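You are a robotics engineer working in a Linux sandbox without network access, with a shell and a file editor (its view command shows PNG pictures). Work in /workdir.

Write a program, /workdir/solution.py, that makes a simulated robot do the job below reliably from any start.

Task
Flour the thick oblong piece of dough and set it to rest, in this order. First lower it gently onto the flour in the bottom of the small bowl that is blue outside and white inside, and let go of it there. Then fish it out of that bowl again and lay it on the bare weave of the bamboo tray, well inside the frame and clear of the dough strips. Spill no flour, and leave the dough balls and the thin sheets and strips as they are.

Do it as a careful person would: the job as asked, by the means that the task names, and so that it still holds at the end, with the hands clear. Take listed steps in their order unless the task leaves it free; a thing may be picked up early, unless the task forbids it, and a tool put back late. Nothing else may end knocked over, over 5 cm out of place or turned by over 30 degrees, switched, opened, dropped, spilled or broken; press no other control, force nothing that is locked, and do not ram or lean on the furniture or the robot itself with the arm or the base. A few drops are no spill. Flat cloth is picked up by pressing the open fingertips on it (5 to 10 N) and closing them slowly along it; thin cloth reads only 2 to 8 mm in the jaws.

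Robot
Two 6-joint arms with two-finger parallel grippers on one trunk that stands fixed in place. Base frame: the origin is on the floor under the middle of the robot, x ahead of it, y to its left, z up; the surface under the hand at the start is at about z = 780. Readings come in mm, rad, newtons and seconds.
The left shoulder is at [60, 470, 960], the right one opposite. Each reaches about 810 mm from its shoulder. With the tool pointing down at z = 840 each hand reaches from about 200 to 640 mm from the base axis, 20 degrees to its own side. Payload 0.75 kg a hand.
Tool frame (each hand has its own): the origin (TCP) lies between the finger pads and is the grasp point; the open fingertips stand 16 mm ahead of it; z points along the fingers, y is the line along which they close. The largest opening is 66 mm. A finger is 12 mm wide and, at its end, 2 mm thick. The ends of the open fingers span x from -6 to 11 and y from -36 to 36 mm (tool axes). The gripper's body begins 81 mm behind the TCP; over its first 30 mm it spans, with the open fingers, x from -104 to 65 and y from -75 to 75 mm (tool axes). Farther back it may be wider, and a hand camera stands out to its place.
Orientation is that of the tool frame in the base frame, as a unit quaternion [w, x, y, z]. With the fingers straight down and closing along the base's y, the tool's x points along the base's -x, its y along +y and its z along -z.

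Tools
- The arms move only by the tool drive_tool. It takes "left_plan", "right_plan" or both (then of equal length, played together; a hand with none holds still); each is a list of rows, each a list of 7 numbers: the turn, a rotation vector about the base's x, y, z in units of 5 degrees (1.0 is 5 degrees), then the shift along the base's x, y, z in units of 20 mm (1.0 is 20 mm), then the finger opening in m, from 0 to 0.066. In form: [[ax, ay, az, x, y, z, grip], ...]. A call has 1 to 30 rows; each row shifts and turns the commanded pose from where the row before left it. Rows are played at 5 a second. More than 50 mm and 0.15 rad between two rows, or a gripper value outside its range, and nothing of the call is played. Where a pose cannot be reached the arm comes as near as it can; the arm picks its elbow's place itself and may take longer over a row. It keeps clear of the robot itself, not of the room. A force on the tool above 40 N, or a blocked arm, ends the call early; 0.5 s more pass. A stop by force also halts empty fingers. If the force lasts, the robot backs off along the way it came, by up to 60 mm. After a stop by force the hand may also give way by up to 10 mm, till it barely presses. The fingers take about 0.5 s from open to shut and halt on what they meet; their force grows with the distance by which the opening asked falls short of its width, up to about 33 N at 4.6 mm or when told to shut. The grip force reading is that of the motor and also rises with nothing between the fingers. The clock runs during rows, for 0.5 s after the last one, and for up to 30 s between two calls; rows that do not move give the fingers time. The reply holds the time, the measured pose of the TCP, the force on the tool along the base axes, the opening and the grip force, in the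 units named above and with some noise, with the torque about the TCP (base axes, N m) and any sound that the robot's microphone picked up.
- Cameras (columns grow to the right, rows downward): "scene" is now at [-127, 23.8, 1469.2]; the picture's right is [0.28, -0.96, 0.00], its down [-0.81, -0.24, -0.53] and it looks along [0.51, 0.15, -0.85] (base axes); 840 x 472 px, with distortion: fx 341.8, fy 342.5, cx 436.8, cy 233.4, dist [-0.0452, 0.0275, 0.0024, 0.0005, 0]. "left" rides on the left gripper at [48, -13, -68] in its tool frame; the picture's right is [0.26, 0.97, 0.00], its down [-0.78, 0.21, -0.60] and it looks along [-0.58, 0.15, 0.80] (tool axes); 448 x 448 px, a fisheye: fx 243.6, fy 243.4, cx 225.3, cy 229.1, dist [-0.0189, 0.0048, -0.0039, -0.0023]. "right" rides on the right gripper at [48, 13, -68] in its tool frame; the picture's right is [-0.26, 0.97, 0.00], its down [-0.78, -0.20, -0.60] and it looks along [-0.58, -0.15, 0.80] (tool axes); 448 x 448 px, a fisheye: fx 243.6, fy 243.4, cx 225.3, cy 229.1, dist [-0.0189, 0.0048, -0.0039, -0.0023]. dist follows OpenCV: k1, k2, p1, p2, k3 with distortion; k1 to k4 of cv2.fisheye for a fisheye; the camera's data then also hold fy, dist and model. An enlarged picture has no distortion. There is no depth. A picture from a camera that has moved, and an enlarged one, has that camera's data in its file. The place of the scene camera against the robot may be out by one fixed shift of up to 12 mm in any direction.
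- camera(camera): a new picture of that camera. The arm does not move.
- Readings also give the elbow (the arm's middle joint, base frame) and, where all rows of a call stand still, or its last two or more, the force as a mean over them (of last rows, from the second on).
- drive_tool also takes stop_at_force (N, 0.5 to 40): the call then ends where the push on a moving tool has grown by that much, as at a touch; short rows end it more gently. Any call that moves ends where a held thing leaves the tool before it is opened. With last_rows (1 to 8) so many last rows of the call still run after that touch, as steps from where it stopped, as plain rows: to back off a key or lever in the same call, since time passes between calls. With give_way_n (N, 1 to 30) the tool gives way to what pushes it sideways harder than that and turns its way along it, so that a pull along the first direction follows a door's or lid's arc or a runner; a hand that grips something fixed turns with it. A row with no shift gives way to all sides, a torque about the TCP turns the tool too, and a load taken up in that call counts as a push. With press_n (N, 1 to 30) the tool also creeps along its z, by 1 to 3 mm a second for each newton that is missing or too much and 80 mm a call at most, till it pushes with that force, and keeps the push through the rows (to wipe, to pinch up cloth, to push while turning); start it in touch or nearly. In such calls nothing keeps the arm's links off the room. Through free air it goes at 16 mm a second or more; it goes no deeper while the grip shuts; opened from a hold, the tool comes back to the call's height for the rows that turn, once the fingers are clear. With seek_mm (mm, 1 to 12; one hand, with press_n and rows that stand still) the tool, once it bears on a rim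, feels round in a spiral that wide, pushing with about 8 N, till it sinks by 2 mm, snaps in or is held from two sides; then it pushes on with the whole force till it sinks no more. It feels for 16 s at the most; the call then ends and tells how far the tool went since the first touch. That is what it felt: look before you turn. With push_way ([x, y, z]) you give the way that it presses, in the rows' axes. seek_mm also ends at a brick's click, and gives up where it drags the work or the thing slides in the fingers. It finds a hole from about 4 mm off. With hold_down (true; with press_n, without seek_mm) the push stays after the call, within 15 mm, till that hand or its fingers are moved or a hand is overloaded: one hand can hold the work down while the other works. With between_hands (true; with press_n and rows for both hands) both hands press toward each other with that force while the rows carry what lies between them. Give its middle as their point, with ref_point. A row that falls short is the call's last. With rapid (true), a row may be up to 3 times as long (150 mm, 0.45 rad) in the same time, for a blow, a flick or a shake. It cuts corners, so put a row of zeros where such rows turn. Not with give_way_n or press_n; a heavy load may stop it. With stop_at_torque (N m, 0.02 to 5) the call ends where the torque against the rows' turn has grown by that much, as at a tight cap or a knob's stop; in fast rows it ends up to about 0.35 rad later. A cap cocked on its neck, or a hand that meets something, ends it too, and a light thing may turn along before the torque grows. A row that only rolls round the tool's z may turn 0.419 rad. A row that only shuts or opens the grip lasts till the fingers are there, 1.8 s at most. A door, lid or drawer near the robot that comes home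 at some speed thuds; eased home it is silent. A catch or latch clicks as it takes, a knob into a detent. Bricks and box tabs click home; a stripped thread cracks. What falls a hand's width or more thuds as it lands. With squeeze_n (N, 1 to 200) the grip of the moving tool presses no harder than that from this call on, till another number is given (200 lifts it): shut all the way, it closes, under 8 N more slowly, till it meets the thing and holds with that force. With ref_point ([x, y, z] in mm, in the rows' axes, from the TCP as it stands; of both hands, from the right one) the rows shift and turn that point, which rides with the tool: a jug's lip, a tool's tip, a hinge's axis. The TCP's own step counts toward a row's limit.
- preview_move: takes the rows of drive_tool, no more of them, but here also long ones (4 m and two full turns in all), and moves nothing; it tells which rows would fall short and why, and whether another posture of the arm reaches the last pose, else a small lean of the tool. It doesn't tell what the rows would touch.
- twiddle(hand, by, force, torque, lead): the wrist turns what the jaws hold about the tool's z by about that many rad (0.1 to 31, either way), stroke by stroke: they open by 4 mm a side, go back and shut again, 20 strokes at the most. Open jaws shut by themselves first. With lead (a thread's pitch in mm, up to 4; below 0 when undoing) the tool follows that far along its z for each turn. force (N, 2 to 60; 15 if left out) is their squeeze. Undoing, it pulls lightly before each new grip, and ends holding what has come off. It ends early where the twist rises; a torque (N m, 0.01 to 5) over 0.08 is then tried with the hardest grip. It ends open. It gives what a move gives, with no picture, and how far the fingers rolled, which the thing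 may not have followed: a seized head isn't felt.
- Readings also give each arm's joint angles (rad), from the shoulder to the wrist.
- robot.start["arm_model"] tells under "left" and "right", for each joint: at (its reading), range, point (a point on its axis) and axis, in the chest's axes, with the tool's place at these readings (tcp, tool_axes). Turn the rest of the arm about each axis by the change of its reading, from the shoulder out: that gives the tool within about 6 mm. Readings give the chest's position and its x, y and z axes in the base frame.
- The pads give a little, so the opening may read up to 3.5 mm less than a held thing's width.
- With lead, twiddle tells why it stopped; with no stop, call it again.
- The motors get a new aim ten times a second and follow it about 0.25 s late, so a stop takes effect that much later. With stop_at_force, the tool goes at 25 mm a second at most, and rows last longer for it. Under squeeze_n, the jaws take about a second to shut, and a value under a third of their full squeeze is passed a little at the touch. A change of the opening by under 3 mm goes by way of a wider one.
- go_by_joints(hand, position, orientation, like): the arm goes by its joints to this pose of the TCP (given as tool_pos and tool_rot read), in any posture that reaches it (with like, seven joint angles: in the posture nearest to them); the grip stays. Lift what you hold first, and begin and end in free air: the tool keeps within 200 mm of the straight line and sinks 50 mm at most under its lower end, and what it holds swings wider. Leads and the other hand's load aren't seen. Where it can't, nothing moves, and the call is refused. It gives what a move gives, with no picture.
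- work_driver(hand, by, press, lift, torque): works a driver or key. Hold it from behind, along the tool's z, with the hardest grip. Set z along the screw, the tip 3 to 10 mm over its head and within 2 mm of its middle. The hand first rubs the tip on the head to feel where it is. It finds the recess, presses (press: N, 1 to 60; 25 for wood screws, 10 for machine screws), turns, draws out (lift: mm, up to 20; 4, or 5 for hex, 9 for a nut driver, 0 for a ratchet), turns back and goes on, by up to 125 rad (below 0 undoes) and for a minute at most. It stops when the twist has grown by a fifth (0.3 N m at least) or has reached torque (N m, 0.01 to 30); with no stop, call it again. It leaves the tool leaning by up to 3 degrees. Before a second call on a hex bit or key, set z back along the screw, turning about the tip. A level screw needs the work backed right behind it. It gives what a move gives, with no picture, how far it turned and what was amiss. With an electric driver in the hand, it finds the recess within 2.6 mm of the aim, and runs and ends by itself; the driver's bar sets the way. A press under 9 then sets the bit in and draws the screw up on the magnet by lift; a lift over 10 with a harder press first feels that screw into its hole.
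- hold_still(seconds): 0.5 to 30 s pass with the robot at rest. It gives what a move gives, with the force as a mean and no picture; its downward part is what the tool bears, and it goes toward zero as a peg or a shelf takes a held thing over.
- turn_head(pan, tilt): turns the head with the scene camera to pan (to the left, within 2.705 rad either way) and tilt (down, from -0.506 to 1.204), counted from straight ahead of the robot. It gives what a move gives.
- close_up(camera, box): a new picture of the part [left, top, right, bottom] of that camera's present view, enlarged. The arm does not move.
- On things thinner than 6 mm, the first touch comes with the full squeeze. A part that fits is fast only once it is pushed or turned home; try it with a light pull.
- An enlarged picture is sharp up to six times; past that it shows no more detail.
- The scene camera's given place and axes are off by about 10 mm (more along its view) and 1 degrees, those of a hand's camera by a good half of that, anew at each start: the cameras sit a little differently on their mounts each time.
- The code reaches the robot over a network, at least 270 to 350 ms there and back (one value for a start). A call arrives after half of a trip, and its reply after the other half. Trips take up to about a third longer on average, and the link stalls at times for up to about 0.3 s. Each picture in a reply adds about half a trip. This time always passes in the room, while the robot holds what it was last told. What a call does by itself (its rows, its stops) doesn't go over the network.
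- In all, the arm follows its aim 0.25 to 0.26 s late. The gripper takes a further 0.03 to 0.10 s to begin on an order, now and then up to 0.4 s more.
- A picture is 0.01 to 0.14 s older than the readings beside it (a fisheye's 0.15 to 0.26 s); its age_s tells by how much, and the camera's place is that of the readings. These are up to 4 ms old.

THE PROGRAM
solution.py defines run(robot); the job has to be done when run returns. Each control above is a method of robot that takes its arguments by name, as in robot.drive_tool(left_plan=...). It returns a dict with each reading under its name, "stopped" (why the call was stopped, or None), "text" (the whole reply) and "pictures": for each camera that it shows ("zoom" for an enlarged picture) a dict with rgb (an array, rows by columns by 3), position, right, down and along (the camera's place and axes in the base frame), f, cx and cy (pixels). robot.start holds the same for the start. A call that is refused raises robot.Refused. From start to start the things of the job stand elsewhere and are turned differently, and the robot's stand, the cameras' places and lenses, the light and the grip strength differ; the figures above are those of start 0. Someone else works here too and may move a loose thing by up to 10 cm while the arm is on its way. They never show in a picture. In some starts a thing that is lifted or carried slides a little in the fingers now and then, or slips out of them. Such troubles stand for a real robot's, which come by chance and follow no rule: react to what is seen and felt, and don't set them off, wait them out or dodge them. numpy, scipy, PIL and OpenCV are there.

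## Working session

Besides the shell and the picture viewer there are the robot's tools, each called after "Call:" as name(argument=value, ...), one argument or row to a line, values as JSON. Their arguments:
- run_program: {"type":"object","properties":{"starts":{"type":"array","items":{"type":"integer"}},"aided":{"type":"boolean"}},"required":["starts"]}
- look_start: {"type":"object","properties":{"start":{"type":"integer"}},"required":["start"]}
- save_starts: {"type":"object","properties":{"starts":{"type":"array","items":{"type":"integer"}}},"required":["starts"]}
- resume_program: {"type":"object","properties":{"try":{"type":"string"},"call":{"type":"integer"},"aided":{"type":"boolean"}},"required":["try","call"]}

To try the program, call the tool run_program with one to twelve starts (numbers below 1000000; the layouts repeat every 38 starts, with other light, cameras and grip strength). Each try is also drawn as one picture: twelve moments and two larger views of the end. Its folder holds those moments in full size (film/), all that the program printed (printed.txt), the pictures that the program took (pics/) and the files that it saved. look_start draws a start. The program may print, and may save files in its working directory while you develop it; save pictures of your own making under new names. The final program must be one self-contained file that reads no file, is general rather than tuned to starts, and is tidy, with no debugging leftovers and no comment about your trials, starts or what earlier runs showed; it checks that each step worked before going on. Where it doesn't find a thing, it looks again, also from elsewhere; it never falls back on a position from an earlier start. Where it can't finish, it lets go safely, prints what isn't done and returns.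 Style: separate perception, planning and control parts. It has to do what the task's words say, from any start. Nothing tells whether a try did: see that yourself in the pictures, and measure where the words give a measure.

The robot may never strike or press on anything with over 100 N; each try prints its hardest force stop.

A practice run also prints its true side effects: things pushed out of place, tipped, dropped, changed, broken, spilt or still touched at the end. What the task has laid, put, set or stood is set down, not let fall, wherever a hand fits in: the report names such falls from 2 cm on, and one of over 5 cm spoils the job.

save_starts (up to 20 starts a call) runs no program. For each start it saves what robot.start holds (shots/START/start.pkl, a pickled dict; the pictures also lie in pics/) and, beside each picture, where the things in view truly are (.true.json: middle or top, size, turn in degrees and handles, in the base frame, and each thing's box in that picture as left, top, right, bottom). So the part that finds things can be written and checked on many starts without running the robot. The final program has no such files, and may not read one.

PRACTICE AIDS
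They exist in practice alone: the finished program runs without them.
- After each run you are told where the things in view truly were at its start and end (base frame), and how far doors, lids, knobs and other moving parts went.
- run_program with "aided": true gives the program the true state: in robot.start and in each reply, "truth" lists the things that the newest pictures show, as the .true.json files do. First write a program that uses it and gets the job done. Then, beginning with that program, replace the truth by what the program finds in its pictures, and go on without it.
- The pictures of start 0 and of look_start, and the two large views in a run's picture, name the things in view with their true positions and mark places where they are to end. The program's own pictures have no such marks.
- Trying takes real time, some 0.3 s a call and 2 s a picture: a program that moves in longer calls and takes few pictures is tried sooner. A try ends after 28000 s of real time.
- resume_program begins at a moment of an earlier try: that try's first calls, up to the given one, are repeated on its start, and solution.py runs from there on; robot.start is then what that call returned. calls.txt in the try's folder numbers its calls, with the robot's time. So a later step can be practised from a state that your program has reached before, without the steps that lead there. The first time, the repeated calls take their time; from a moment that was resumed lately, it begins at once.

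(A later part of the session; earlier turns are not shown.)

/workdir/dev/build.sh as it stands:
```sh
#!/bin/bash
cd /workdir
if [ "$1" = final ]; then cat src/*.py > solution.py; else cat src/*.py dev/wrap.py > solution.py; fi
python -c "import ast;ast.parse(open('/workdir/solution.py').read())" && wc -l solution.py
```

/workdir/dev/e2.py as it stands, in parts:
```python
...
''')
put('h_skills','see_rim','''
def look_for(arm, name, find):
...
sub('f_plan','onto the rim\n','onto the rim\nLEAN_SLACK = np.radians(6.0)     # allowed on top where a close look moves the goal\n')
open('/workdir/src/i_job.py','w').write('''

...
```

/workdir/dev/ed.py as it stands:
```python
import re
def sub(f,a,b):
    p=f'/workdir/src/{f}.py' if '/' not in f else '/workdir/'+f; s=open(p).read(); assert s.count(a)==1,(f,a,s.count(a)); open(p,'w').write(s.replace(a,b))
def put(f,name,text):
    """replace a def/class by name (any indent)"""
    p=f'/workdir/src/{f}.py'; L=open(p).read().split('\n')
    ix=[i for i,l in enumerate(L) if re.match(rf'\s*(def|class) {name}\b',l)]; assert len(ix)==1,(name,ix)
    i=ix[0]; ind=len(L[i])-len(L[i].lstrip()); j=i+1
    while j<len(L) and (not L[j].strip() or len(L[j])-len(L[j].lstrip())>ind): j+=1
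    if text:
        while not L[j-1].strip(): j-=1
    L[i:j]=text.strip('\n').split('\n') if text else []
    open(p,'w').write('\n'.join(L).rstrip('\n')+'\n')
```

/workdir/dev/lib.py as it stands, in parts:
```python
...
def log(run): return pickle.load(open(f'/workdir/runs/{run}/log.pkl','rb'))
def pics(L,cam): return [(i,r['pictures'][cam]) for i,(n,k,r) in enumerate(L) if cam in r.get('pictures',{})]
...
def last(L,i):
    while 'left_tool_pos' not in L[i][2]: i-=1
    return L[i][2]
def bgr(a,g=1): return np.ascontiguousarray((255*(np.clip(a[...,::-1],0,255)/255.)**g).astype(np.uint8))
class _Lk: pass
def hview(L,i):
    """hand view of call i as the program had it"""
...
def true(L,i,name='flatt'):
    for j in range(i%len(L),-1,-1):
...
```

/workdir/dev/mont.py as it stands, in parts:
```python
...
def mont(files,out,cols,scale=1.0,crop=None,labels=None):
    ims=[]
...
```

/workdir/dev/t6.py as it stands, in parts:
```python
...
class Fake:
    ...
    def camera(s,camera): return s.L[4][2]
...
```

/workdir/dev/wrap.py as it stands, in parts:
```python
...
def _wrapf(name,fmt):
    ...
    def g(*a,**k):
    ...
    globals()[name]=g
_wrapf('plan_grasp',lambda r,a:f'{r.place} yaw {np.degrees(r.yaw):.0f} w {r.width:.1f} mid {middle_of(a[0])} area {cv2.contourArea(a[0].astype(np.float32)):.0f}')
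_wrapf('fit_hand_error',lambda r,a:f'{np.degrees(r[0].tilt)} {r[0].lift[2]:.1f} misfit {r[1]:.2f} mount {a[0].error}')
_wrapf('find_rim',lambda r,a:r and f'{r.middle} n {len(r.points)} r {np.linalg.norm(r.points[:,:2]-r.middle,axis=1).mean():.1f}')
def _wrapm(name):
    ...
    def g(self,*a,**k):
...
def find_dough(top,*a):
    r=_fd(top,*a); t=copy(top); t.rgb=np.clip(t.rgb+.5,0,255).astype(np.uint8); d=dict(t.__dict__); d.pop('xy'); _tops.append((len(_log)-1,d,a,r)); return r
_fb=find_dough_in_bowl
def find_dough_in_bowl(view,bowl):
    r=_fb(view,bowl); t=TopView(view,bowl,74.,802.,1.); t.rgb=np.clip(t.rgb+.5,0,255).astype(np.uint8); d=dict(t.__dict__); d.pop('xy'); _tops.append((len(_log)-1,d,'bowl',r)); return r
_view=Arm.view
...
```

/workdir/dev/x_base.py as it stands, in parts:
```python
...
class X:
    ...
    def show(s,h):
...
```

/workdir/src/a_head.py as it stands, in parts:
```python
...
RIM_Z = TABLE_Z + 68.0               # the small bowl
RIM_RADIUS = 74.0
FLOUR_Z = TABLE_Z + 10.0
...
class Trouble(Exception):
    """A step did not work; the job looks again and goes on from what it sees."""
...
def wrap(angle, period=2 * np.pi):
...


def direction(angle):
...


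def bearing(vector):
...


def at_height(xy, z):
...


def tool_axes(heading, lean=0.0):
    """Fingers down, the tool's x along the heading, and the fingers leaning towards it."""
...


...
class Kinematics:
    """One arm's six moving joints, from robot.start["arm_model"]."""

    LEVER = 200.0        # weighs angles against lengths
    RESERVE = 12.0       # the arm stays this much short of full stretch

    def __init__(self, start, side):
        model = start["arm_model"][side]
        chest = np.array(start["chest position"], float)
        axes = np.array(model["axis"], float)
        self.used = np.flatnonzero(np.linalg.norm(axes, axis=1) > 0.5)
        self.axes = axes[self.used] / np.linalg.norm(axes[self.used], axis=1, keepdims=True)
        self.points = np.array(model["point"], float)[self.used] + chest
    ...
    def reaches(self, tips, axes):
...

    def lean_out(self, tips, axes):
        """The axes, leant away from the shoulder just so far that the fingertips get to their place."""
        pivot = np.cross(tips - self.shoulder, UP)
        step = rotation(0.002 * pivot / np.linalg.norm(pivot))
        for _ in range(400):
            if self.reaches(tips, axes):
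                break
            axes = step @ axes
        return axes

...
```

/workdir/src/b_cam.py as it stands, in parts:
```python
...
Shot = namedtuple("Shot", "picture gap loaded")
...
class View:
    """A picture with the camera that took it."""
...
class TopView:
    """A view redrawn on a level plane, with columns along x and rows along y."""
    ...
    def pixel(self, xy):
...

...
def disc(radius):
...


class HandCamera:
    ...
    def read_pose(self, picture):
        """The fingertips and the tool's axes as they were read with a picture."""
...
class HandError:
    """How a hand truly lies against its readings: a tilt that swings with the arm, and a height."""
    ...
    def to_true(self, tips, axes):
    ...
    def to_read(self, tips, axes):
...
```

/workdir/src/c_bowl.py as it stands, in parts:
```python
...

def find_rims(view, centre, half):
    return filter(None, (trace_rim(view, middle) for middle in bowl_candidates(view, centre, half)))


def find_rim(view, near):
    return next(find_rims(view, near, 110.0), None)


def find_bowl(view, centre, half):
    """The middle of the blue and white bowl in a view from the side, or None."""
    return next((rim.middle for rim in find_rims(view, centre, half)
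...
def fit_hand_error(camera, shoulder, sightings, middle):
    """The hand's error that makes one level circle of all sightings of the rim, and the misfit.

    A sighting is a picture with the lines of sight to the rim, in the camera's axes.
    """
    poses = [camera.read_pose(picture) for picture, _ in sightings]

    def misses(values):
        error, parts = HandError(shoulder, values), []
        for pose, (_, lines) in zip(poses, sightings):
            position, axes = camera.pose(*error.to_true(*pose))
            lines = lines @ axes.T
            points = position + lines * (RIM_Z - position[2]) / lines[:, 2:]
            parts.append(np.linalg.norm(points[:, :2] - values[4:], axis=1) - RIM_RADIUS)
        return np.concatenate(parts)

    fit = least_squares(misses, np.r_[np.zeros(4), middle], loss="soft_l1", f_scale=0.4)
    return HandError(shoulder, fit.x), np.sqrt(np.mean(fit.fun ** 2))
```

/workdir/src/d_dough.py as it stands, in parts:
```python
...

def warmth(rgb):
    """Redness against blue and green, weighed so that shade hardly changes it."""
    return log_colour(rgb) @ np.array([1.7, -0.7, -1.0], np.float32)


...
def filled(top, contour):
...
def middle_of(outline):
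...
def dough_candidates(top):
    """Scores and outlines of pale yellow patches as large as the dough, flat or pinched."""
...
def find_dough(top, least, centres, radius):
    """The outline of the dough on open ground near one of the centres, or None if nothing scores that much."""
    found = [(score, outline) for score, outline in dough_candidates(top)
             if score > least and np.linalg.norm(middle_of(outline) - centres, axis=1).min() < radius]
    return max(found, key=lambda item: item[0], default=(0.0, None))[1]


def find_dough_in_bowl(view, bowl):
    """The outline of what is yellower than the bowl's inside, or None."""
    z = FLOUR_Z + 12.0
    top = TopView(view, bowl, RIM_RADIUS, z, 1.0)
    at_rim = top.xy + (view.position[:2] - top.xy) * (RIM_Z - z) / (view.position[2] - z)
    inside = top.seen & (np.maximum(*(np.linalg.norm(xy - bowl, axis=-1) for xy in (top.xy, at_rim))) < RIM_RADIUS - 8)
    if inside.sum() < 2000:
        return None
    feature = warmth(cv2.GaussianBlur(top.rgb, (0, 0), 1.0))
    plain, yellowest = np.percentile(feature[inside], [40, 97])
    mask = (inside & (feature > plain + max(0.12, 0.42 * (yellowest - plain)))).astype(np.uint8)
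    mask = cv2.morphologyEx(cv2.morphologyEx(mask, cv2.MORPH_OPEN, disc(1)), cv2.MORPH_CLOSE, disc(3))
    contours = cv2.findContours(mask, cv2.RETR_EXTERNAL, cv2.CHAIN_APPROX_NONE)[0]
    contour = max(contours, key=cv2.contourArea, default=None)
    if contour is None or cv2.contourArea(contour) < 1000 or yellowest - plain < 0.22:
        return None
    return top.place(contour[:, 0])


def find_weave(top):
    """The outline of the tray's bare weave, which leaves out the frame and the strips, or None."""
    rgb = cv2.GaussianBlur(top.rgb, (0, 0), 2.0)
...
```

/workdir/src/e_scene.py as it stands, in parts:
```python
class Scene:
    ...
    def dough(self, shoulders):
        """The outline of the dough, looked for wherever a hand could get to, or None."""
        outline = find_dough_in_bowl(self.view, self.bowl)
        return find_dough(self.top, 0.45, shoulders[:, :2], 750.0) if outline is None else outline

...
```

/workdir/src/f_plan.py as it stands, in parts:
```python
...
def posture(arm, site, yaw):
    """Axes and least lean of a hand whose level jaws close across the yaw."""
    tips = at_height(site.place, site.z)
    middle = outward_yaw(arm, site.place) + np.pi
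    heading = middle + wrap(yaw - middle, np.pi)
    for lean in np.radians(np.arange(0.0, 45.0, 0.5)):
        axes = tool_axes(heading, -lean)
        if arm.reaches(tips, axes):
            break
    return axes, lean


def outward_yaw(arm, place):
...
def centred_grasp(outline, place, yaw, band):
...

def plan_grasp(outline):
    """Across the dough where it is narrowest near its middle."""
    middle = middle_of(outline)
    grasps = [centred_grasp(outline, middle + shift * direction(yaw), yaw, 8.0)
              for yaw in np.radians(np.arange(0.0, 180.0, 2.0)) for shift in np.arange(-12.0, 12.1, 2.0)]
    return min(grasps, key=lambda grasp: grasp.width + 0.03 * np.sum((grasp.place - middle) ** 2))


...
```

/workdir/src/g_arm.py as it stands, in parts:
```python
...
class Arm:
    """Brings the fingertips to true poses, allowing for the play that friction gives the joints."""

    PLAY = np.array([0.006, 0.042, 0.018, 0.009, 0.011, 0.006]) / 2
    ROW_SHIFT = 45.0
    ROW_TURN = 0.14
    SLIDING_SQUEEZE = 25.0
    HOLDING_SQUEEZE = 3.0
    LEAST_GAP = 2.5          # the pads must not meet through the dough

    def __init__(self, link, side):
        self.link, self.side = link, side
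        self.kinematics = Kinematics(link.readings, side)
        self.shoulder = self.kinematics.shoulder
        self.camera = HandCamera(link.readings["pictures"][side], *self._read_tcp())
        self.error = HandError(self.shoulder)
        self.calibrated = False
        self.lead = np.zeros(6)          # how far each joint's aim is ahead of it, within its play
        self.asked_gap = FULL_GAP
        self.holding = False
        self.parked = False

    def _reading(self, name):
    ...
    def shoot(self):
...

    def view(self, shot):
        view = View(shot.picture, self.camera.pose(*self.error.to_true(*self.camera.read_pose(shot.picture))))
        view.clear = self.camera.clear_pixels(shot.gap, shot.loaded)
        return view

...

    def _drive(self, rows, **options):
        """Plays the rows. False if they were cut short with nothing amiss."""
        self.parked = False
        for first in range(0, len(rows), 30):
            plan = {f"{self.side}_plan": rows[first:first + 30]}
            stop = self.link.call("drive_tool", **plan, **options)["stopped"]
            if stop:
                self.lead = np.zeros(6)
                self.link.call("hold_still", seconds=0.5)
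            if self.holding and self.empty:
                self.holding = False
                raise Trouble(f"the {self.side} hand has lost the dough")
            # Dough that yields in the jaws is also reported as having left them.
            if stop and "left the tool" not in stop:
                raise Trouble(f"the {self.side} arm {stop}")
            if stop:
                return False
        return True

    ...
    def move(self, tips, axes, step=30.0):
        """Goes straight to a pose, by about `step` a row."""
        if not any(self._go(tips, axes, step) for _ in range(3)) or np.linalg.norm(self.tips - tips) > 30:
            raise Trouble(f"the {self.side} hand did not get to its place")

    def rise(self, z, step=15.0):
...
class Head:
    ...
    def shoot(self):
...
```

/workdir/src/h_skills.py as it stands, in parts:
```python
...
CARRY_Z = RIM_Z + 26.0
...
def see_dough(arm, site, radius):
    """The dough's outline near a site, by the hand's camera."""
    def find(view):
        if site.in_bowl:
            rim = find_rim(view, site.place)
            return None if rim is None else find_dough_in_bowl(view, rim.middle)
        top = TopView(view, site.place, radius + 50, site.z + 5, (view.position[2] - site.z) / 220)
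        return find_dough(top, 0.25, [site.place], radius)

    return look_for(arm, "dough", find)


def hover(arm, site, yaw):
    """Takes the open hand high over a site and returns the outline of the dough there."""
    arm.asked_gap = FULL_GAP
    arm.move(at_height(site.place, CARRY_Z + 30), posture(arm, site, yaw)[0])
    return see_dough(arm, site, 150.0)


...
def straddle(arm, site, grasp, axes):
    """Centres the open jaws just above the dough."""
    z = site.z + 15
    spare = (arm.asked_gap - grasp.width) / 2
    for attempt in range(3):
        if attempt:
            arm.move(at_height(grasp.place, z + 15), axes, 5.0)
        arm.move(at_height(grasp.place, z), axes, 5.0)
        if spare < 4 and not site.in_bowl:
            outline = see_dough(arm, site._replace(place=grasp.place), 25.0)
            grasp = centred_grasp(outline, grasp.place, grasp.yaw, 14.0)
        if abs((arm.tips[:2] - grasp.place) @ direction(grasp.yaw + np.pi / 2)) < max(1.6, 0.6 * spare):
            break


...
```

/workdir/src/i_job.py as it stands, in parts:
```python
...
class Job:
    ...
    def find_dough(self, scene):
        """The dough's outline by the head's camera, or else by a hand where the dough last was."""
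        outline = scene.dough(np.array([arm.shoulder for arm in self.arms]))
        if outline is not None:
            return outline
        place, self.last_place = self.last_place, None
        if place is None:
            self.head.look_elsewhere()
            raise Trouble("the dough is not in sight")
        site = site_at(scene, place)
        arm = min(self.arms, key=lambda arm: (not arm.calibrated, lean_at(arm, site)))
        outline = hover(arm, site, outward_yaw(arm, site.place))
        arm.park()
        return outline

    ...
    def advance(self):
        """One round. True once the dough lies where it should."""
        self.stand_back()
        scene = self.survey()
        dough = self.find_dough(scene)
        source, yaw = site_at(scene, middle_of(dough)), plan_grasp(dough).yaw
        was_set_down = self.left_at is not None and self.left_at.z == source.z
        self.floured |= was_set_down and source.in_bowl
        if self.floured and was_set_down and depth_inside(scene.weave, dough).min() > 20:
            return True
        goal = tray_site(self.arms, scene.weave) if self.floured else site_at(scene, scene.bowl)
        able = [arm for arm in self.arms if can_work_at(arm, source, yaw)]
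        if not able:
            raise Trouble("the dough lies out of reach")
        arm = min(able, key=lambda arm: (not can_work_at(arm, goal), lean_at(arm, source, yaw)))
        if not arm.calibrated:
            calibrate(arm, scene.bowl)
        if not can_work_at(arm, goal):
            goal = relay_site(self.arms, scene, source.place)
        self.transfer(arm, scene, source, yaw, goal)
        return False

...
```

View /tmp/m.png

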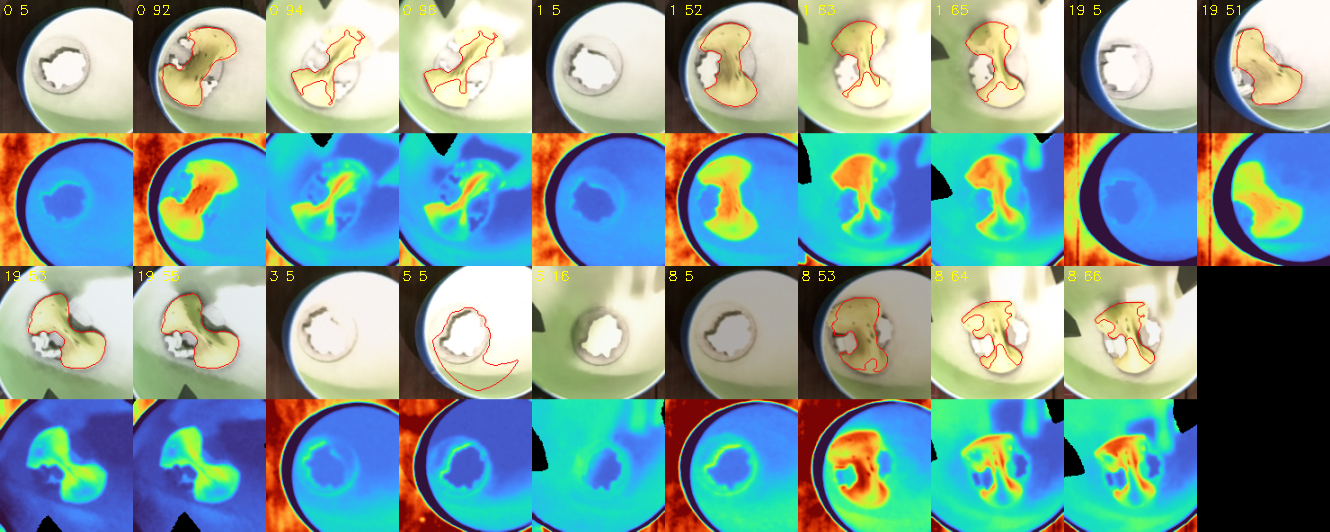

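```bash
cd /workdir/dev; cat > e3.py <<'E'
from ed import *
sub('a_head','RESERVE = 12.0 ','RESERVE = 20.0 ')
put('a_head','reaches','''
    def spare_reach(self, tips, axes):
        return self.reach - np.linalg.norm(tips - self.hand_length * axes[:, 2] - self.shoulder)
''')
sub('a_head','if self.reaches(tips, axes):','if self.spare_reach(tips, axes) >= 0:')
put('g_arm','reaches','''
    def spare_reach(self, tips, axes):
        return self.kinematics.spare_reach(*self.error.to_read(tips, axes))
''')
sub('f_plan','if arm.reaches(tips, axes):','if arm.spare_reach(tips, axes) >= 0:')
sub('g_arm','''    def view(self, shot):
        view = View(shot.picture, self.camera.pose(*self.error.to_true(*self.camera.read_pose(shot.picture))))
''','''    def view(self, shot, error=None):
        pose = (error or self.error).to_true(*self.camera.read_pose(shot.picture))
        view = View(shot.picture, self.camera.pose(*pose))
''')
sub('g_arm','''            # Dough that yields in the jaws is also reported as having left them.
            if stop and "left the tool" not in stop:
''','''            if stop and not self._is_harmless(stop):
''')
sub('g_arm','''    def _drive(''','''    def _is_harmless(self, stop):
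        """Dough that yields is reported as having left the jaws, and a stretched arm's friction as a level force."""
        stretched = self.spare_reach(*self.pose) < 15 and abs(self._reading("force")[2]) < 15
        return "left the tool" in stop or ("force" in stop and stretched)

    def _drive(''')
sub('g_arm','''        """Goes straight to a pose, by about `step` a row."""
''','''        """Goes straight to a pose, by about `step` a row, leaning out where the arm is too short."""
        if -self.kinematics.lean_out(tips, axes)[2, 2] < np.cos(self.MOST_LEAN):
            raise Trouble(f"the place is too far for the {self.side} hand")
''')
sub('g_arm','''    ROW_TURN = 0.14
''','''    ROW_TURN = 0.14
    MOST_LEAN = np.radians(45.0)
''')
put('c_bowl','find_rim','''
def find_rim(view, near):
    """The bowl's rim in a view from above, or None. Far from where it is expected, more of it must show."""
    return next((rim for rim in find_rims(view, near, 110.0)
                 if len(rim.points) > 55 or np.linalg.norm(rim.middle - near) < 40), None)
''')
put('h_skills','calibrate','''
def sight_rim(arm, shot, near, errors):
    """The rim's middle and the lines of sight to it, under that error of the hand which shows it best."""
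    found = [(find_rim(view, near), view) for view in (arm.view(shot, error) for error in errors)]
    rim, view = max(found, key=lambda item: len(item[0].points) if item[0] else 0)
    if rim is None:
        raise Trouble(f"the {arm.side} hand does not see the bowl")
    return rim.middle, (rim.points - view.position) @ view.axes


def fit_hand(arm, shots, bowl, errors):
    arm.camera.calibrate(shots)
    for _ in range(3):
        sightings = [(shot.picture, sight_rim(arm, shot, bowl, errors)[1]) for shot in shots]
        error, bowl, misfit = fit_hand_error(arm.camera, arm.shoulder, sightings, bowl)
        errors = [error]
    if misfit > 1.8:
        raise Trouble("the bowl's rim does not show alike from all sides")
    return error


def calibrate(arm, bowl):
    """Finds the true mount of the camera and the true tilt and height of the hand, over the bowl."""
    guesses = [HandError(arm.shoulder, (roll, pitch, 0.0, 0.0)) for roll in (0, -4, 4) for pitch in (0, -4, 4, -8, 8)]
    shots = []
    for back, side, height, gap in ((50, 30, 85, 44), (40, -25, 45, 22), (45, 0, 28, 66), (15, 0, 24, 36)):
        arm.asked_gap = gap
        for _ in range(2):
            aimed_at, yaw = bowl, outward_yaw(arm, bowl)
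            place = bowl - back * direction(yaw) + side * direction(yaw + np.pi / 2)
            arm.move(at_height(place, RIM_Z + height), tool_axes(yaw + np.pi))
            shot = arm.shoot()
            bowl = sight_rim(arm, shot, bowl, guesses)[0]
            if np.linalg.norm(bowl - aimed_at) < 50:
                break
        shots.append(shot)
    arm.error, arm.calibrated = fit_hand(arm, shots, bowl, guesses), True
    arm.rise(CARRY_Z + 20)
''')
sub('c_bowl','return HandError(shoulder, fit.x), np','return HandError(shoulder, fit.x), fit.x[4:], np')
sub('c_bowl','of the rim, and the misfit.','of the rim, its middle and the misfit.')
put('d_dough','find_dough_in_bowl','''
def find_dough_in_bowl(view, bowl):
    """The outline of what is yellower than the bowl's wall, or None. Parts in glaring light may be missing."""
    z = FLOUR_Z + 12.0
    top = TopView(view, bowl, RIM_RADIUS, z, 1.0)
    at_rim = top.xy + (view.position[:2] - top.xy) * (RIM_Z - z) / (view.position[2] - z)
    inside = top.seen & (np.linalg.norm(at_rim - bowl, axis=-1) < RIM_RADIUS - 8)
    radius = np.linalg.norm(top.xy - bowl, axis=-1)
    bottom, wall = inside & (radius < 55), inside & (radius > 55) & (radius < RIM_RADIUS - 6)
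    if bottom.sum() < 2000 or wall.sum() < 300:
        return None
    feature = warmth(cv2.GaussianBlur(top.rgb, (0, 0), 1.0))
    plain, yellowest = np.percentile(feature[wall], 85), np.percentile(feature[bottom], 97)
    mask = (bottom & (feature > plain + max(0.07, 0.22 * (yellowest - plain)))).astype(np.uint8)
    mask = cv2.morphologyEx(cv2.morphologyEx(mask, cv2.MORPH_OPEN, disc(2)), cv2.MORPH_CLOSE, disc(4))
    contours = cv2.findContours(mask, cv2.RETR_EXTERNAL, cv2.CHAIN_APPROX_NONE)[0]
    contour = max(contours, key=cv2.contourArea, default=None)
    if contour is None or np.sum(mask[filled(top, contour)]) < 500 or yellowest - plain < 0.15:
        return None
    return top.place(contour[:, 0])
''')
put('e_scene','dough','''
    def dough(self, shoulders, expected):
        """The outline of the dough, looked for wherever a hand could get to, or None."""
        in_bowl = find_dough_in_bowl(self.view, self.bowl)
        if in_bowl is not None and expected is not None and np.linalg.norm(expected - self.bowl) < 150:
            return in_bowl
        in_the_open = find_dough(self.top, 0.45, shoulders[:, :2], 750.0)
        return in_bowl if in_the_open is None else in_the_open
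''')
sub('i_job','for arm in self.arms]))','for arm in self.arms]), self.last_place)')
put('f_plan','plan_grasp','''
def plan_grasp(outline, bowl=None):
    """Across the dough where it is narrowest near its middle; in a bowl, across its length at the deepest place."""
    middle = middle_of(outline)
    if bowl is not None:
        moments = cv2.moments((outline - middle).astype(np.float32))
        yaw = bearing((moments["mu20"] - moments["mu02"], 2 * moments["mu11"])) / 2
        shift = 0.7 * (bowl - middle) @ direction(yaw)
        return centred_grasp(outline, middle + shift * direction(yaw), yaw, 8.0)
    grasps = [centred_grasp(outline, middle + shift * direction(yaw), yaw, 8.0)
              for yaw in np.radians(np.arange(0.0, 180.0, 2.0)) for shift in np.arange(-12.0, 12.1, 2.0)]
    return min(grasps, key=lambda grasp: grasp.width + 0.03 * np.sum((grasp.place - middle) ** 2))
''')
E
python e3.py; cat > t14.py <<'E'
# offline calibration on logged shots + in-bowl detection
from lib import *
import lib
ims=[];lab=[]
for d in sorted(glob.glob('/workdir/runs/016*')+glob.glob('/workdir/runs/019*')):
    r=d.split('/')[-1]; L=log(r)
    for side in('right','left'):
        P=[(i,p) for i,p in pics(L,side) if i>0][:4]
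        if len(P)<4 or len(sys.argv)>1: continue
        lk=lib._Lk(); lk.readings=L[0][2]; a=Arm(lk,side); shots=[Shot(p,last(L,i)[side+'_finger_gap'],False) for i,p in P]
        b=np.array(true(L,P[0][0],'cereal')['centre'][:2]); G=[HandError(a.shoulder,(x,y,0,0)) for x in(0,-4,4) for y in(0,-4,4,-8,8)]
        t0=time.time()
        try:
            n=[(lambda s:(int(np.linalg.norm(s[0]-b)),len(s[1])))(sight_rim(a,s,b,G)) for s in shots]; e=fit_hand(a,shots,b,G)
            print(r,side,n,np.degrees(e.tilt),e.lift[2].round(1),a.camera.error[:3],sight_rim(a,shots[-1],b,[e])[0]-b,f'{time.time()-t0:.1f}s')
        except Trouble as t: print(r,side,t)
    n=0
    for i,(nm,k,x) in enumerate(L):
        if i<5 or not x.get('pictures'): continue
        c=list(x['pictures'])[0]; tr=true(L,i); b=np.array(true(L,i,'cereal')['centre'][:2]); has=np.linalg.norm(np.array(tr['centre'][:2])-b)<40 and tr['centre'][2]<806
        if c=='scene' or (c!='zoom' and (not has or last(L,i)[c+'_finger_gap']<60)) or (c=='zoom' and not has and i>5): continue
        v=View(x['pictures'][c]) if c=='zoom' else hview(L,i); rim=find_rim(v,b)
        if c!='zoom' and np.linalg.norm(np.array(last(L,i)[c+'_tool_pos'][:2])-b)>30: continue
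        o=find_dough_in_bowl(v,rim.middle); top=TopView(v,rim.middle,74,802,1.); im=bgr(top.rgb)
        if o is None and not has: continue
        if o is not None:
            cv2.polylines(im,[top.pixel(o).astype(np.int32)],True,(0,0,255)); g=plan_grasp(o,rim.middle); e=direction(g.yaw+np.pi/2)*max(20,g.width/2+7)
            cv2.line(im,top.pixel(g.place-e).astype(int),top.pixel(g.place+e).astype(int),(255,0,0),1)
        ims.append(im); lab.append(f'{r[9:]} {i}')
mont(ims,'/tmp/m.png',9,1,labels=lab);print('ok')
E
python t14.py
```

```text
016_start14 right [(8, 85), (7, 67), (6, 78), (6, 78)] [-1.73 -1.45 -0.42] -0.1 [-5.74 -4.83  0.64] [1.43 0.3 ] 4.2s
016_start14 left [(16, 90), (12, 72), (16, 79), (12, 74)] [ 2.79 -1.52  0.06] -1.0 [-0.12 -6.55 -6.5 ] [5.18 4.53] 5.4s
016_start2 right [(19, 89), (14, 65), (11, 78), (10, 73)] [-3.2  -0.42  6.98] 1.1 [  0.16  -6.73 -11.01] [-0.42  0.09] 5.8s
016_start2 left [(8, 87), (2, 73), (2, 82), (2, 81)] [ 3.94  1.51 -1.21] -1.5 [-0.83 -3.17 -1.91] [-1.32 -6.61] 4.4s
016_start8 right [(10, 100), (9, 65), (9, 76), (8, 79)] [-0.4  -1.67 -0.52] -2.7 [-7.55  4.11 -0.07] [2.15 1.71] 5.0s
019_start0 right [(1, 83), (4, 72), (4, 84), (5, 76)] [-1.5  -0.84  0.12] -1.3 [ 1.43 -1.58  3.15] [2.14 2.05] 5.7s
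019_start0 left [(7, 88), (7, 71), (14, 83), (8, 82)] [-1.69  2.02 -1.07] 2.2 [ 4.81 -3.08 -0.02] [ 2.59 -7.65] 4.9s
019_start1 right [(15, 83), (6, 72), (10, 79), (13, 65)] [ 1.64  1.   -3.08] -0.0 [  8.95  -4.22 -13.34] [0.72 9.21] 5.6s
019_start1 left [(1, 90), (8, 68), (5, 84), (6, 81)] [-3.1  -0.07  3.33] 0.7 [-1.12  0.04  0.73] [ 4.02 -4.17] 4.9s
019_start19 right [(13, 82), (12, 66), (7, 81), (12, 78)] [-0.74  1.09 -0.69] -1.1 [ 2.99 -2.09  0.16] [2.13 7.79] 5.1s
019_start19 left [(5, 99), (10, 79), (10, 57), (5, 101)] [-4.06 -0.31  1.2 ] 6.3 [  4.52   2.86 -11.62] [ 2.4  -4.39] 5.3s
019_start3 right [(15, 105), (16, 71), (14, 76), (16, 76)] [-0.04 -3.36 -3.74] 4.1 [-7.56  3.96  4.35] [ 8.24 -4.49] 5.5s
019_start5 left [(10, 87), (7, 72), (7, 75), (7, 82)] [0.16 1.39 0.75] 1.4 [-8.    2.48  6.53] [-1.43 -7.84] 4.9s
019_start8 right [(10, 99), (9, 66), (9, 76), (9, 81)] [-0.38 -1.36 -0.46] -2.5 [-7.25  3.92 -0.31] [1.99 1.34] 4.9s
019_start8 left [(6, 91), (6, 68), (5, 80), (6, 81)] [ 0.56 -0.77 -2.3 ] -2.3 [-5.01  4.4   0.24] [ 1.49 -3.12] 4.6s
ok
```

View /tmp/m.png

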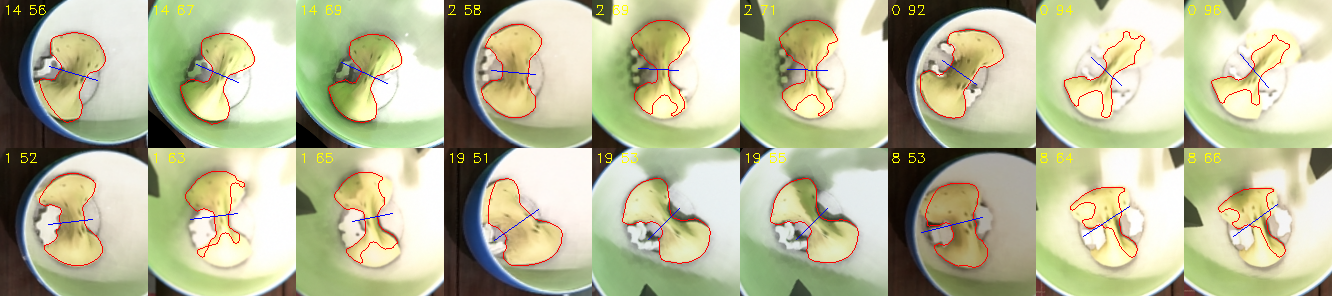

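```bash
cd /workdir/dev; cat > e4.py <<'E'
from ed import *
sub('d_dough','def warmth(','Dough = namedtuple("Dough", "outline bowl")     # with the middle of the bowl that it lies in, or None\n\n\ndef warmth(')
sub('d_dough','"""The outline of the dough on open ground near one','"""The dough on open ground near one')
sub('d_dough','found = [(score, outline) for score, outline in dough_candidates(top)','found = [(score, Dough(outline, None)) for score, outline in dough_candidates(top)')
sub('d_dough','"""The outline of what is yellower','"""What is yellower')
sub('d_dough','''        return None
    return top.place(contour[:, 0])''','''        return None
    return Dough(top.place(contour[:, 0]), bowl)''')
sub('e_scene','"""The outline of the dough, looked','"""The dough, looked')
sub('f_plan','def plan_grasp(outline, bowl=None):','def plan_grasp(dough):')
sub('f_plan','''    middle = middle_of(outline)
    if bowl is not None:
        moments = cv2.moments((outline - middle).astype(np.float32))''','''    outline, bowl = dough
    middle = middle_of(outline)
    if bowl is not None:
        moments = cv2.moments(cv2.convexHull((outline - middle).astype(np.float32)))''')
sub('h_skills',"The dough's outline near a site","The dough near a site")
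sub('h_skills',"returns the outline of the dough there","returns the dough that it sees there")
sub('h_skills',"site._replace(place=grasp.place), 25.0)\n","site._replace(place=grasp.place), 25.0).outline\n")
s=open('/workdir/src/i_job.py').read()
s=s.replace("The dough's outline by","The dough by").replace("outline = scene.dough","dough = scene.dough").replace("if outline is not None:\n            return outline","if dough is not None:\n            return dough").replace("outline = hover","dough = hover").replace("return outline","return dough").replace("middle_of(dough))","middle_of(dough.outline))").replace("scene.weave, dough).min()","scene.weave, dough.outline).min()")
open('/workdir/src/i_job.py','w').write(s)
sub('dev/wrap.py',"mid {middle_of(a[0])} area {cv2.contourArea(a[0].astype","mid {middle_of(a[0][0])} area {cv2.contourArea(a[0][0].astype")
sub('dev/wrap.py',"misfit {r[1]:.2f}","bowl {r[1]} misfit {r[2]:.2f}")
sub('dev/wrap.py',"_wrapf('find_rim',lambda r,a:r and f'{r.middle} n {len(r.points)} r {np.linalg.norm(r.points[:,:2]-r.middle,axis=1).mean():.1f}')","_wrapf('see_bowl',lambda r,a:r)")
sub('dev/wrap.py',"d,a,r)); return r","d,a,r and r[0])); return r")
sub('dev/wrap.py',"d,'bowl',r)); return r","d,'bowl',r and r[0])); return r")
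E
python e4.py && ./build.sh; cat > rep.sh <<'E'
#!/bin/bash
cd /workdir; for d in runs/$1_*; do echo "== $d"; grep -n 'Looking\|Done\|Not done\|STOP\|SOUND\|Trace\|Error' $d/printed.txt | cut -c1-130 | head -${2:-8}; done
E
chmod +x rep.sh
```

```text
1279 solution.py
```

Call:
run_program(
  starts=[19,3,5,4,6,7],
  aided=true,
)

```text
start 19: the program ran to its end; ended at 14 s after 7 calls; force stops 0; side effects: none; picture: runs/020_start19/film.png
truly, at the start (base frame, mm): flattened dough piece middle [477.0, -265.0, 784.0]; cereal bowl middle [436.0, -109.0, 814.0], turned -1.0 degrees; bamboo tray middle [780.0, 373.0, 796.0], turned -90.0 degrees; purple spatula middle [572.0, -346.0, 784.0], turned -151.0 degrees; floury dough bowl middle [658.0, 8.0, 827.0], turned -90.0 degrees; dough lump middle [666.0, 24.0, 827.0]
truly, at the end (base frame, mm): flattened dough piece middle [477.0, -265.0, 784.0]; cereal bowl middle [436.0, -109.0, 814.0], turned -1.0 degrees; bamboo tray middle [780.0, 373.0, 796.0], turned -90.0 degrees; floury dough bowl middle [658.0, 8.0, 827.0], turned -90.0 degrees; dough lump middle [666.0, 24.0, 827.0]; purple spatula middle [572.0, -346.0, 784.0], turned -151.0 degrees; dough sheet middle [726.0, -335.0, 782.0]
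truly, parts that move: pasta machine crank turns from 0 (shut) to 360 (open) degrees: -0 at the start, -0 to -0 on the way, -0 at the end; plain roller turns from 0 (shut) to 360 (open) degrees: -0 at the start, -0 to -0 on the way, -0 at the end; right wide noodle roller turns from 0 (shut) to 360 (open) degrees: 0 at the start, 0 to 0 on the way, 0 at the end; right fine noodle roller turns from 0 (shut) to 360 (open) degrees: 0 at the start, 0 to 0 on the way, 0 at the end

start 3: the program ran to its end; ended at 15 s after 7 calls; force stops 0; side effects: none; picture: runs/020_start3/film.png
truly, at the start (base frame, mm): flattened dough piece middle [427.0, -215.0, 784.0]; cereal bowl middle [303.0, 143.0, 814.0], turned -30.0 degrees; bamboo tray middle [680.0, 440.0, 796.0], turned -95.0 degrees; floury dough bowl middle [608.0, 58.0, 827.0], turned -90.0 degrees; dough lump middle [616.0, 74.0, 827.0]; purple spatula middle [522.0, -296.0, 784.0], turned -151.0 degrees
truly, at the end (base frame, mm): flattened dough piece middle [427.0, -215.0, 784.0]; cereal bowl middle [303.0, 143.0, 814.0], turned -30.0 degrees; bamboo tray middle [680.0, 440.0, 796.0], turned -95.0 degrees; floury dough bowl middle [608.0, 58.0, 827.0], turned -90.0 degrees; dough lump middle [616.0, 74.0, 827.0]
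truly, parts that move: pasta machine crank turns from 0 (shut) to 360 (open) degrees: -0 at the start, -0 to -0 on the way, -0 at the end; right wide noodle roller turns from 0 (shut) to 360 (open) degrees: 0 at the start, 0 to 0 on the way, 0 at the end; plain roller turns from 0 (shut) to 360 (open) degrees: -0 at the start, -0 to -0 on the way, -0 at the end; right fine noodle roller turns from 0 (shut) to 360 (open) degrees: 0 at the start, 0 to 0 on the way, 0 at the end; thickness dial turns from 0 (shut) to 270 (open) degrees: 45 at the start, 45 to 45 on the way, 45 at the end; left wide noodle roller turns from 0 (shut) to 360 (open) degrees: 0 at the start, 0 to 0 on the way, 0 at the end

start 5: the program ran to its end; ended at 14 s after 7 calls; force stops 0; side effects: none; picture: runs/020_start5/film.png
truly, at the start (base frame, mm): flattened dough piece middle [477.0, -215.0, 784.0]; cereal bowl middle [325.0, -41.0, 814.0], turned -148.0 degrees; bamboo tray middle [775.0, 445.0, 796.0], turned 93.0 degrees
truly, at the end (base frame, mm): flattened dough piece middle [477.0, -215.0, 784.0]; cereal bowl middle [325.0, -41.0, 814.0], turned -148.0 degrees; bamboo tray middle [775.0, 445.0, 796.0], turned 93.0 degrees; purple spatula middle [572.0, -296.0, 784.0], turned -151.0 degrees; floury dough bowl middle [658.0, 58.0, 827.0], turned -90.0 degrees; rested dough strip middle [632.0, 540.0, 791.0], its own corners [[707.0, 530.0, 791.0], [705.0, 556.0, 790.0], [557.0, 549.0, 790.0], [559.0, 523.0, 790.0]], 100% lying open; dough lump middle [666.0, 74.0, 827.0]; rested dough strip middle [641.0, 578.0, 791.0], its own corners [[724.0, 565.0, 791.0], [723.0, 594.0, 791.0], [557.0, 591.0, 790.0], [558.0, 562.0, 791.0]], 100% lying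 open; rested dough strip middle [649.0, 503.0, 791.0], its own corners [[739.0, 493.0, 790.0], [736.0, 524.0, 791.0], [560.0, 511.0, 791.0], [562.0, 480.0, 791.0]], 100% lying open; rested dough strip middle [640.0, 464.0, 791.0], its own corners [[720.0, 453.0, 790.0], [718.0, 480.0, 791.0], [561.0, 474.0, 791.0], [562.0, 448.0, 791.0]], 100% lying open
truly, parts that move: pasta machine crank turns from 0 (shut) to 360 (open) degrees: -0 at the start, -0 to -0 on the way, -0 at the end; left wide noodle roller turns from 0 (shut) to 360 (open) degrees: 0 at the start, 0 to 0 on the way, 0 at the end; right wide noodle roller turns from 0 (shut) to 360 (open) degrees: 0 at the start, 0 to 0 on the way, 0 at the end; plain roller turns from 0 (shut) to 360 (open) degrees: -0 at the start, -0 to -0 on the way, -0 at the end; right fine noodle roller turns from 0 (shut) to 360 (open) degrees: 0 at the start, 0 to 0 on the way, 0 at the end

start 4: the program ran to its end; ended at 15 s after 7 calls; force stops 0; side effects: none; picture: runs/020_start4/film.png
truly, at the start (base frame, mm): flattened dough piece middle [427.0, -215.0, 784.0]; cereal bowl middle [373.0, 93.0, 814.0], turned 154.0 degrees; bamboo tray middle [730.0, 423.0, 796.0], turned -90.0 degrees; floury dough bowl middle [608.0, 58.0, 827.0], turned -90.0 degrees; dough lump middle [616.0, 74.0, 827.0]; purple spatula middle [522.0, -296.0, 784.0], turned -151.0 degrees
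truly, at the end (base frame, mm): flattened dough piece middle [427.0, -215.0, 784.0]; cereal bowl middle [373.0, 93.0, 814.0], turned 154.0 degrees; bamboo tray middle [730.0, 423.0, 796.0], turned -90.0 degrees; floury dough bowl middle [608.0, 58.0, 827.0], turned -90.0 degrees; dough lump middle [616.0, 74.0, 827.0]; purple spatula middle [522.0, -296.0, 784.0], turned -151.0 degrees
truly, parts that move: pasta machine crank turns from 0 (shut) to 360 (open) degrees: -0 at the start, -0 to -0 on the way, -0 at the end; right wide noodle roller turns from 0 (shut) to 360 (open) degrees: 0 at the start, 0 to 0 on the way, 0 at the end; right fine noodle roller turns from 0 (shut) to 360 (open) degrees: 0 at the start, 0 to 0 on the way, 0 at the end; thickness dial turns from 0 (shut) to 270 (open) degrees: 45 at the start, 45 to 45 on the way, 45 at the end; left wide noodle roller turns from 0 (shut) to 360 (open) degrees: 0 at the start, 0 to 0 on the way, 0 at the end; left fine noodle roller turns from 0 (shut) to 360 (open) degrees: 0 at the start, 0 to 0 on the way, 0 at the end; plain roller turns from 0 (shut) to 360 (open) degrees: -0 at the start, -0 to -0 on the way, -0 at the end

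start 6: the program ran to its end; ended at 15 s after 7 calls; force stops 0; side effects: none; picture: runs/020_start6/film.png
truly, at the start (base frame, mm): flattened dough piece middle [427.0, -215.0, 784.0]; cereal bowl middle [328.0, 155.0, 814.0], turned 115.0 degrees; bamboo tray middle [730.0, 422.0, 796.0], turned -90.0 degrees; floury dough bowl middle [608.0, 58.0, 827.0], turned -90.0 degrees; dough lump middle [616.0, 74.0, 827.0]; purple spatula middle [522.0, -296.0, 784.0], turned -151.0 degrees
truly, at the end (base frame, mm): flattened dough piece middle [427.0, -215.0, 784.0]; cereal bowl middle [328.0, 155.0, 814.0], turned 115.0 degrees; bamboo tray middle [730.0, 422.0, 796.0], turned -90.0 degrees; floury dough bowl middle [608.0, 58.0, 827.0], turned -90.0 degrees; dough lump middle [616.0, 74.0, 827.0]
truly, parts that move: pasta machine crank turns from 0 (shut) to 360 (open) degrees: -0 at the start, -0 to -0 on the way, -0 at the end; right wide noodle roller turns from 0 (shut) to 360 (open) degrees: 0 at the start, 0 to 0 on the way, 0 at the end; plain roller turns from 0 (shut) to 360 (open) degrees: -0 at the start, -0 to -0 on the way, -0 at the end; right fine noodle roller turns from 0 (shut) to 360 (open) degrees: 0 at the start, 0 to 0 on the way, 0 at the end; thickness dial turns from 0 (shut) to 270 (open) degrees: 45 at the start, 45 to 45 on the way, 45 at the end; left wide noodle roller turns from 0 (shut) to 360 (open) degrees: 0 at the start, 0 to 0 on the way, 0 at the end

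start 7: the program ran to its end; ended at 15 s after 7 calls; force stops 0; side effects: none; picture: runs/020_start7/film.png
truly, at the start (base frame, mm): flattened dough piece middle [427.0, -165.0, 784.0]; cereal bowl middle [304.0, 57.0, 814.0], turned -105.0 degrees; bamboo tray middle [730.0, 473.0, 796.0], turned -90.0 degrees; floury dough bowl middle [608.0, 108.0, 827.0], turned -90.0 degrees; dough lump middle [616.0, 124.0, 827.0]; purple spatula middle [522.0, -246.0, 784.0], turned -151.0 degrees
truly, at the end (base frame, mm): flattened dough piece middle [427.0, -165.0, 784.0]; cereal bowl middle [304.0, 57.0, 814.0], turned -105.0 degrees; bamboo tray middle [730.0, 473.0, 796.0], turned -90.0 degrees; floury dough bowl middle [608.0, 108.0, 827.0], turned -90.0 degrees; dough lump middle [616.0, 124.0, 827.0]; purple spatula middle [522.0, -246.0, 784.0], turned -151.0 degrees
truly, parts that move: pasta machine crank turns from 0 (shut) to 360 (open) degrees: -0 at the start, -0 to -0 on the way, -0 at the end; right wide noodle roller turns from 0 (shut) to 360 (open) degrees: 0 at the start, 0 to 0 on the way, 0 at the end; right fine noodle roller turns from 0 (shut) to 360 (open) degrees: 0 at the start, 0 to 0 on the way, 0 at the end; plain roller turns from 0 (shut) to 360 (open) degrees: -0 at the start, -0 to -0 on the way, -0 at the end; thickness dial turns from 0 (shut) to 270 (open) degrees: 45 at the start, 45 to 45 on the way, 45 at the end; left wide noodle roller turns from 0 (shut) to 360 (open) degrees: 0 at the start, 0 to 0 on the way, 0 at the end
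```

```bash
cd /workdir; dev/rep.sh 020
```

```text
== runs/020_start19
13:Traceback (most recent call last):
35:TypeError: _v() takes 2 positional arguments but 3 were given
== runs/020_start3
13:Traceback (most recent call last):
35:TypeError: _v() takes 2 positional arguments but 3 were given
== runs/020_start4
13:Traceback (most recent call last):
35:TypeError: _v() takes 2 positional arguments but 3 were given
== runs/020_start5
13:Traceback (most recent call last):
35:TypeError: _v() takes 2 positional arguments but 3 were given
== runs/020_start6
13:Traceback (most recent call last):
35:TypeError: _v() takes 2 positional arguments but 3 were given
== runs/020_start7
13:Traceback (most recent call last):
35:TypeError: _v() takes 2 positional arguments but 3 were given
```

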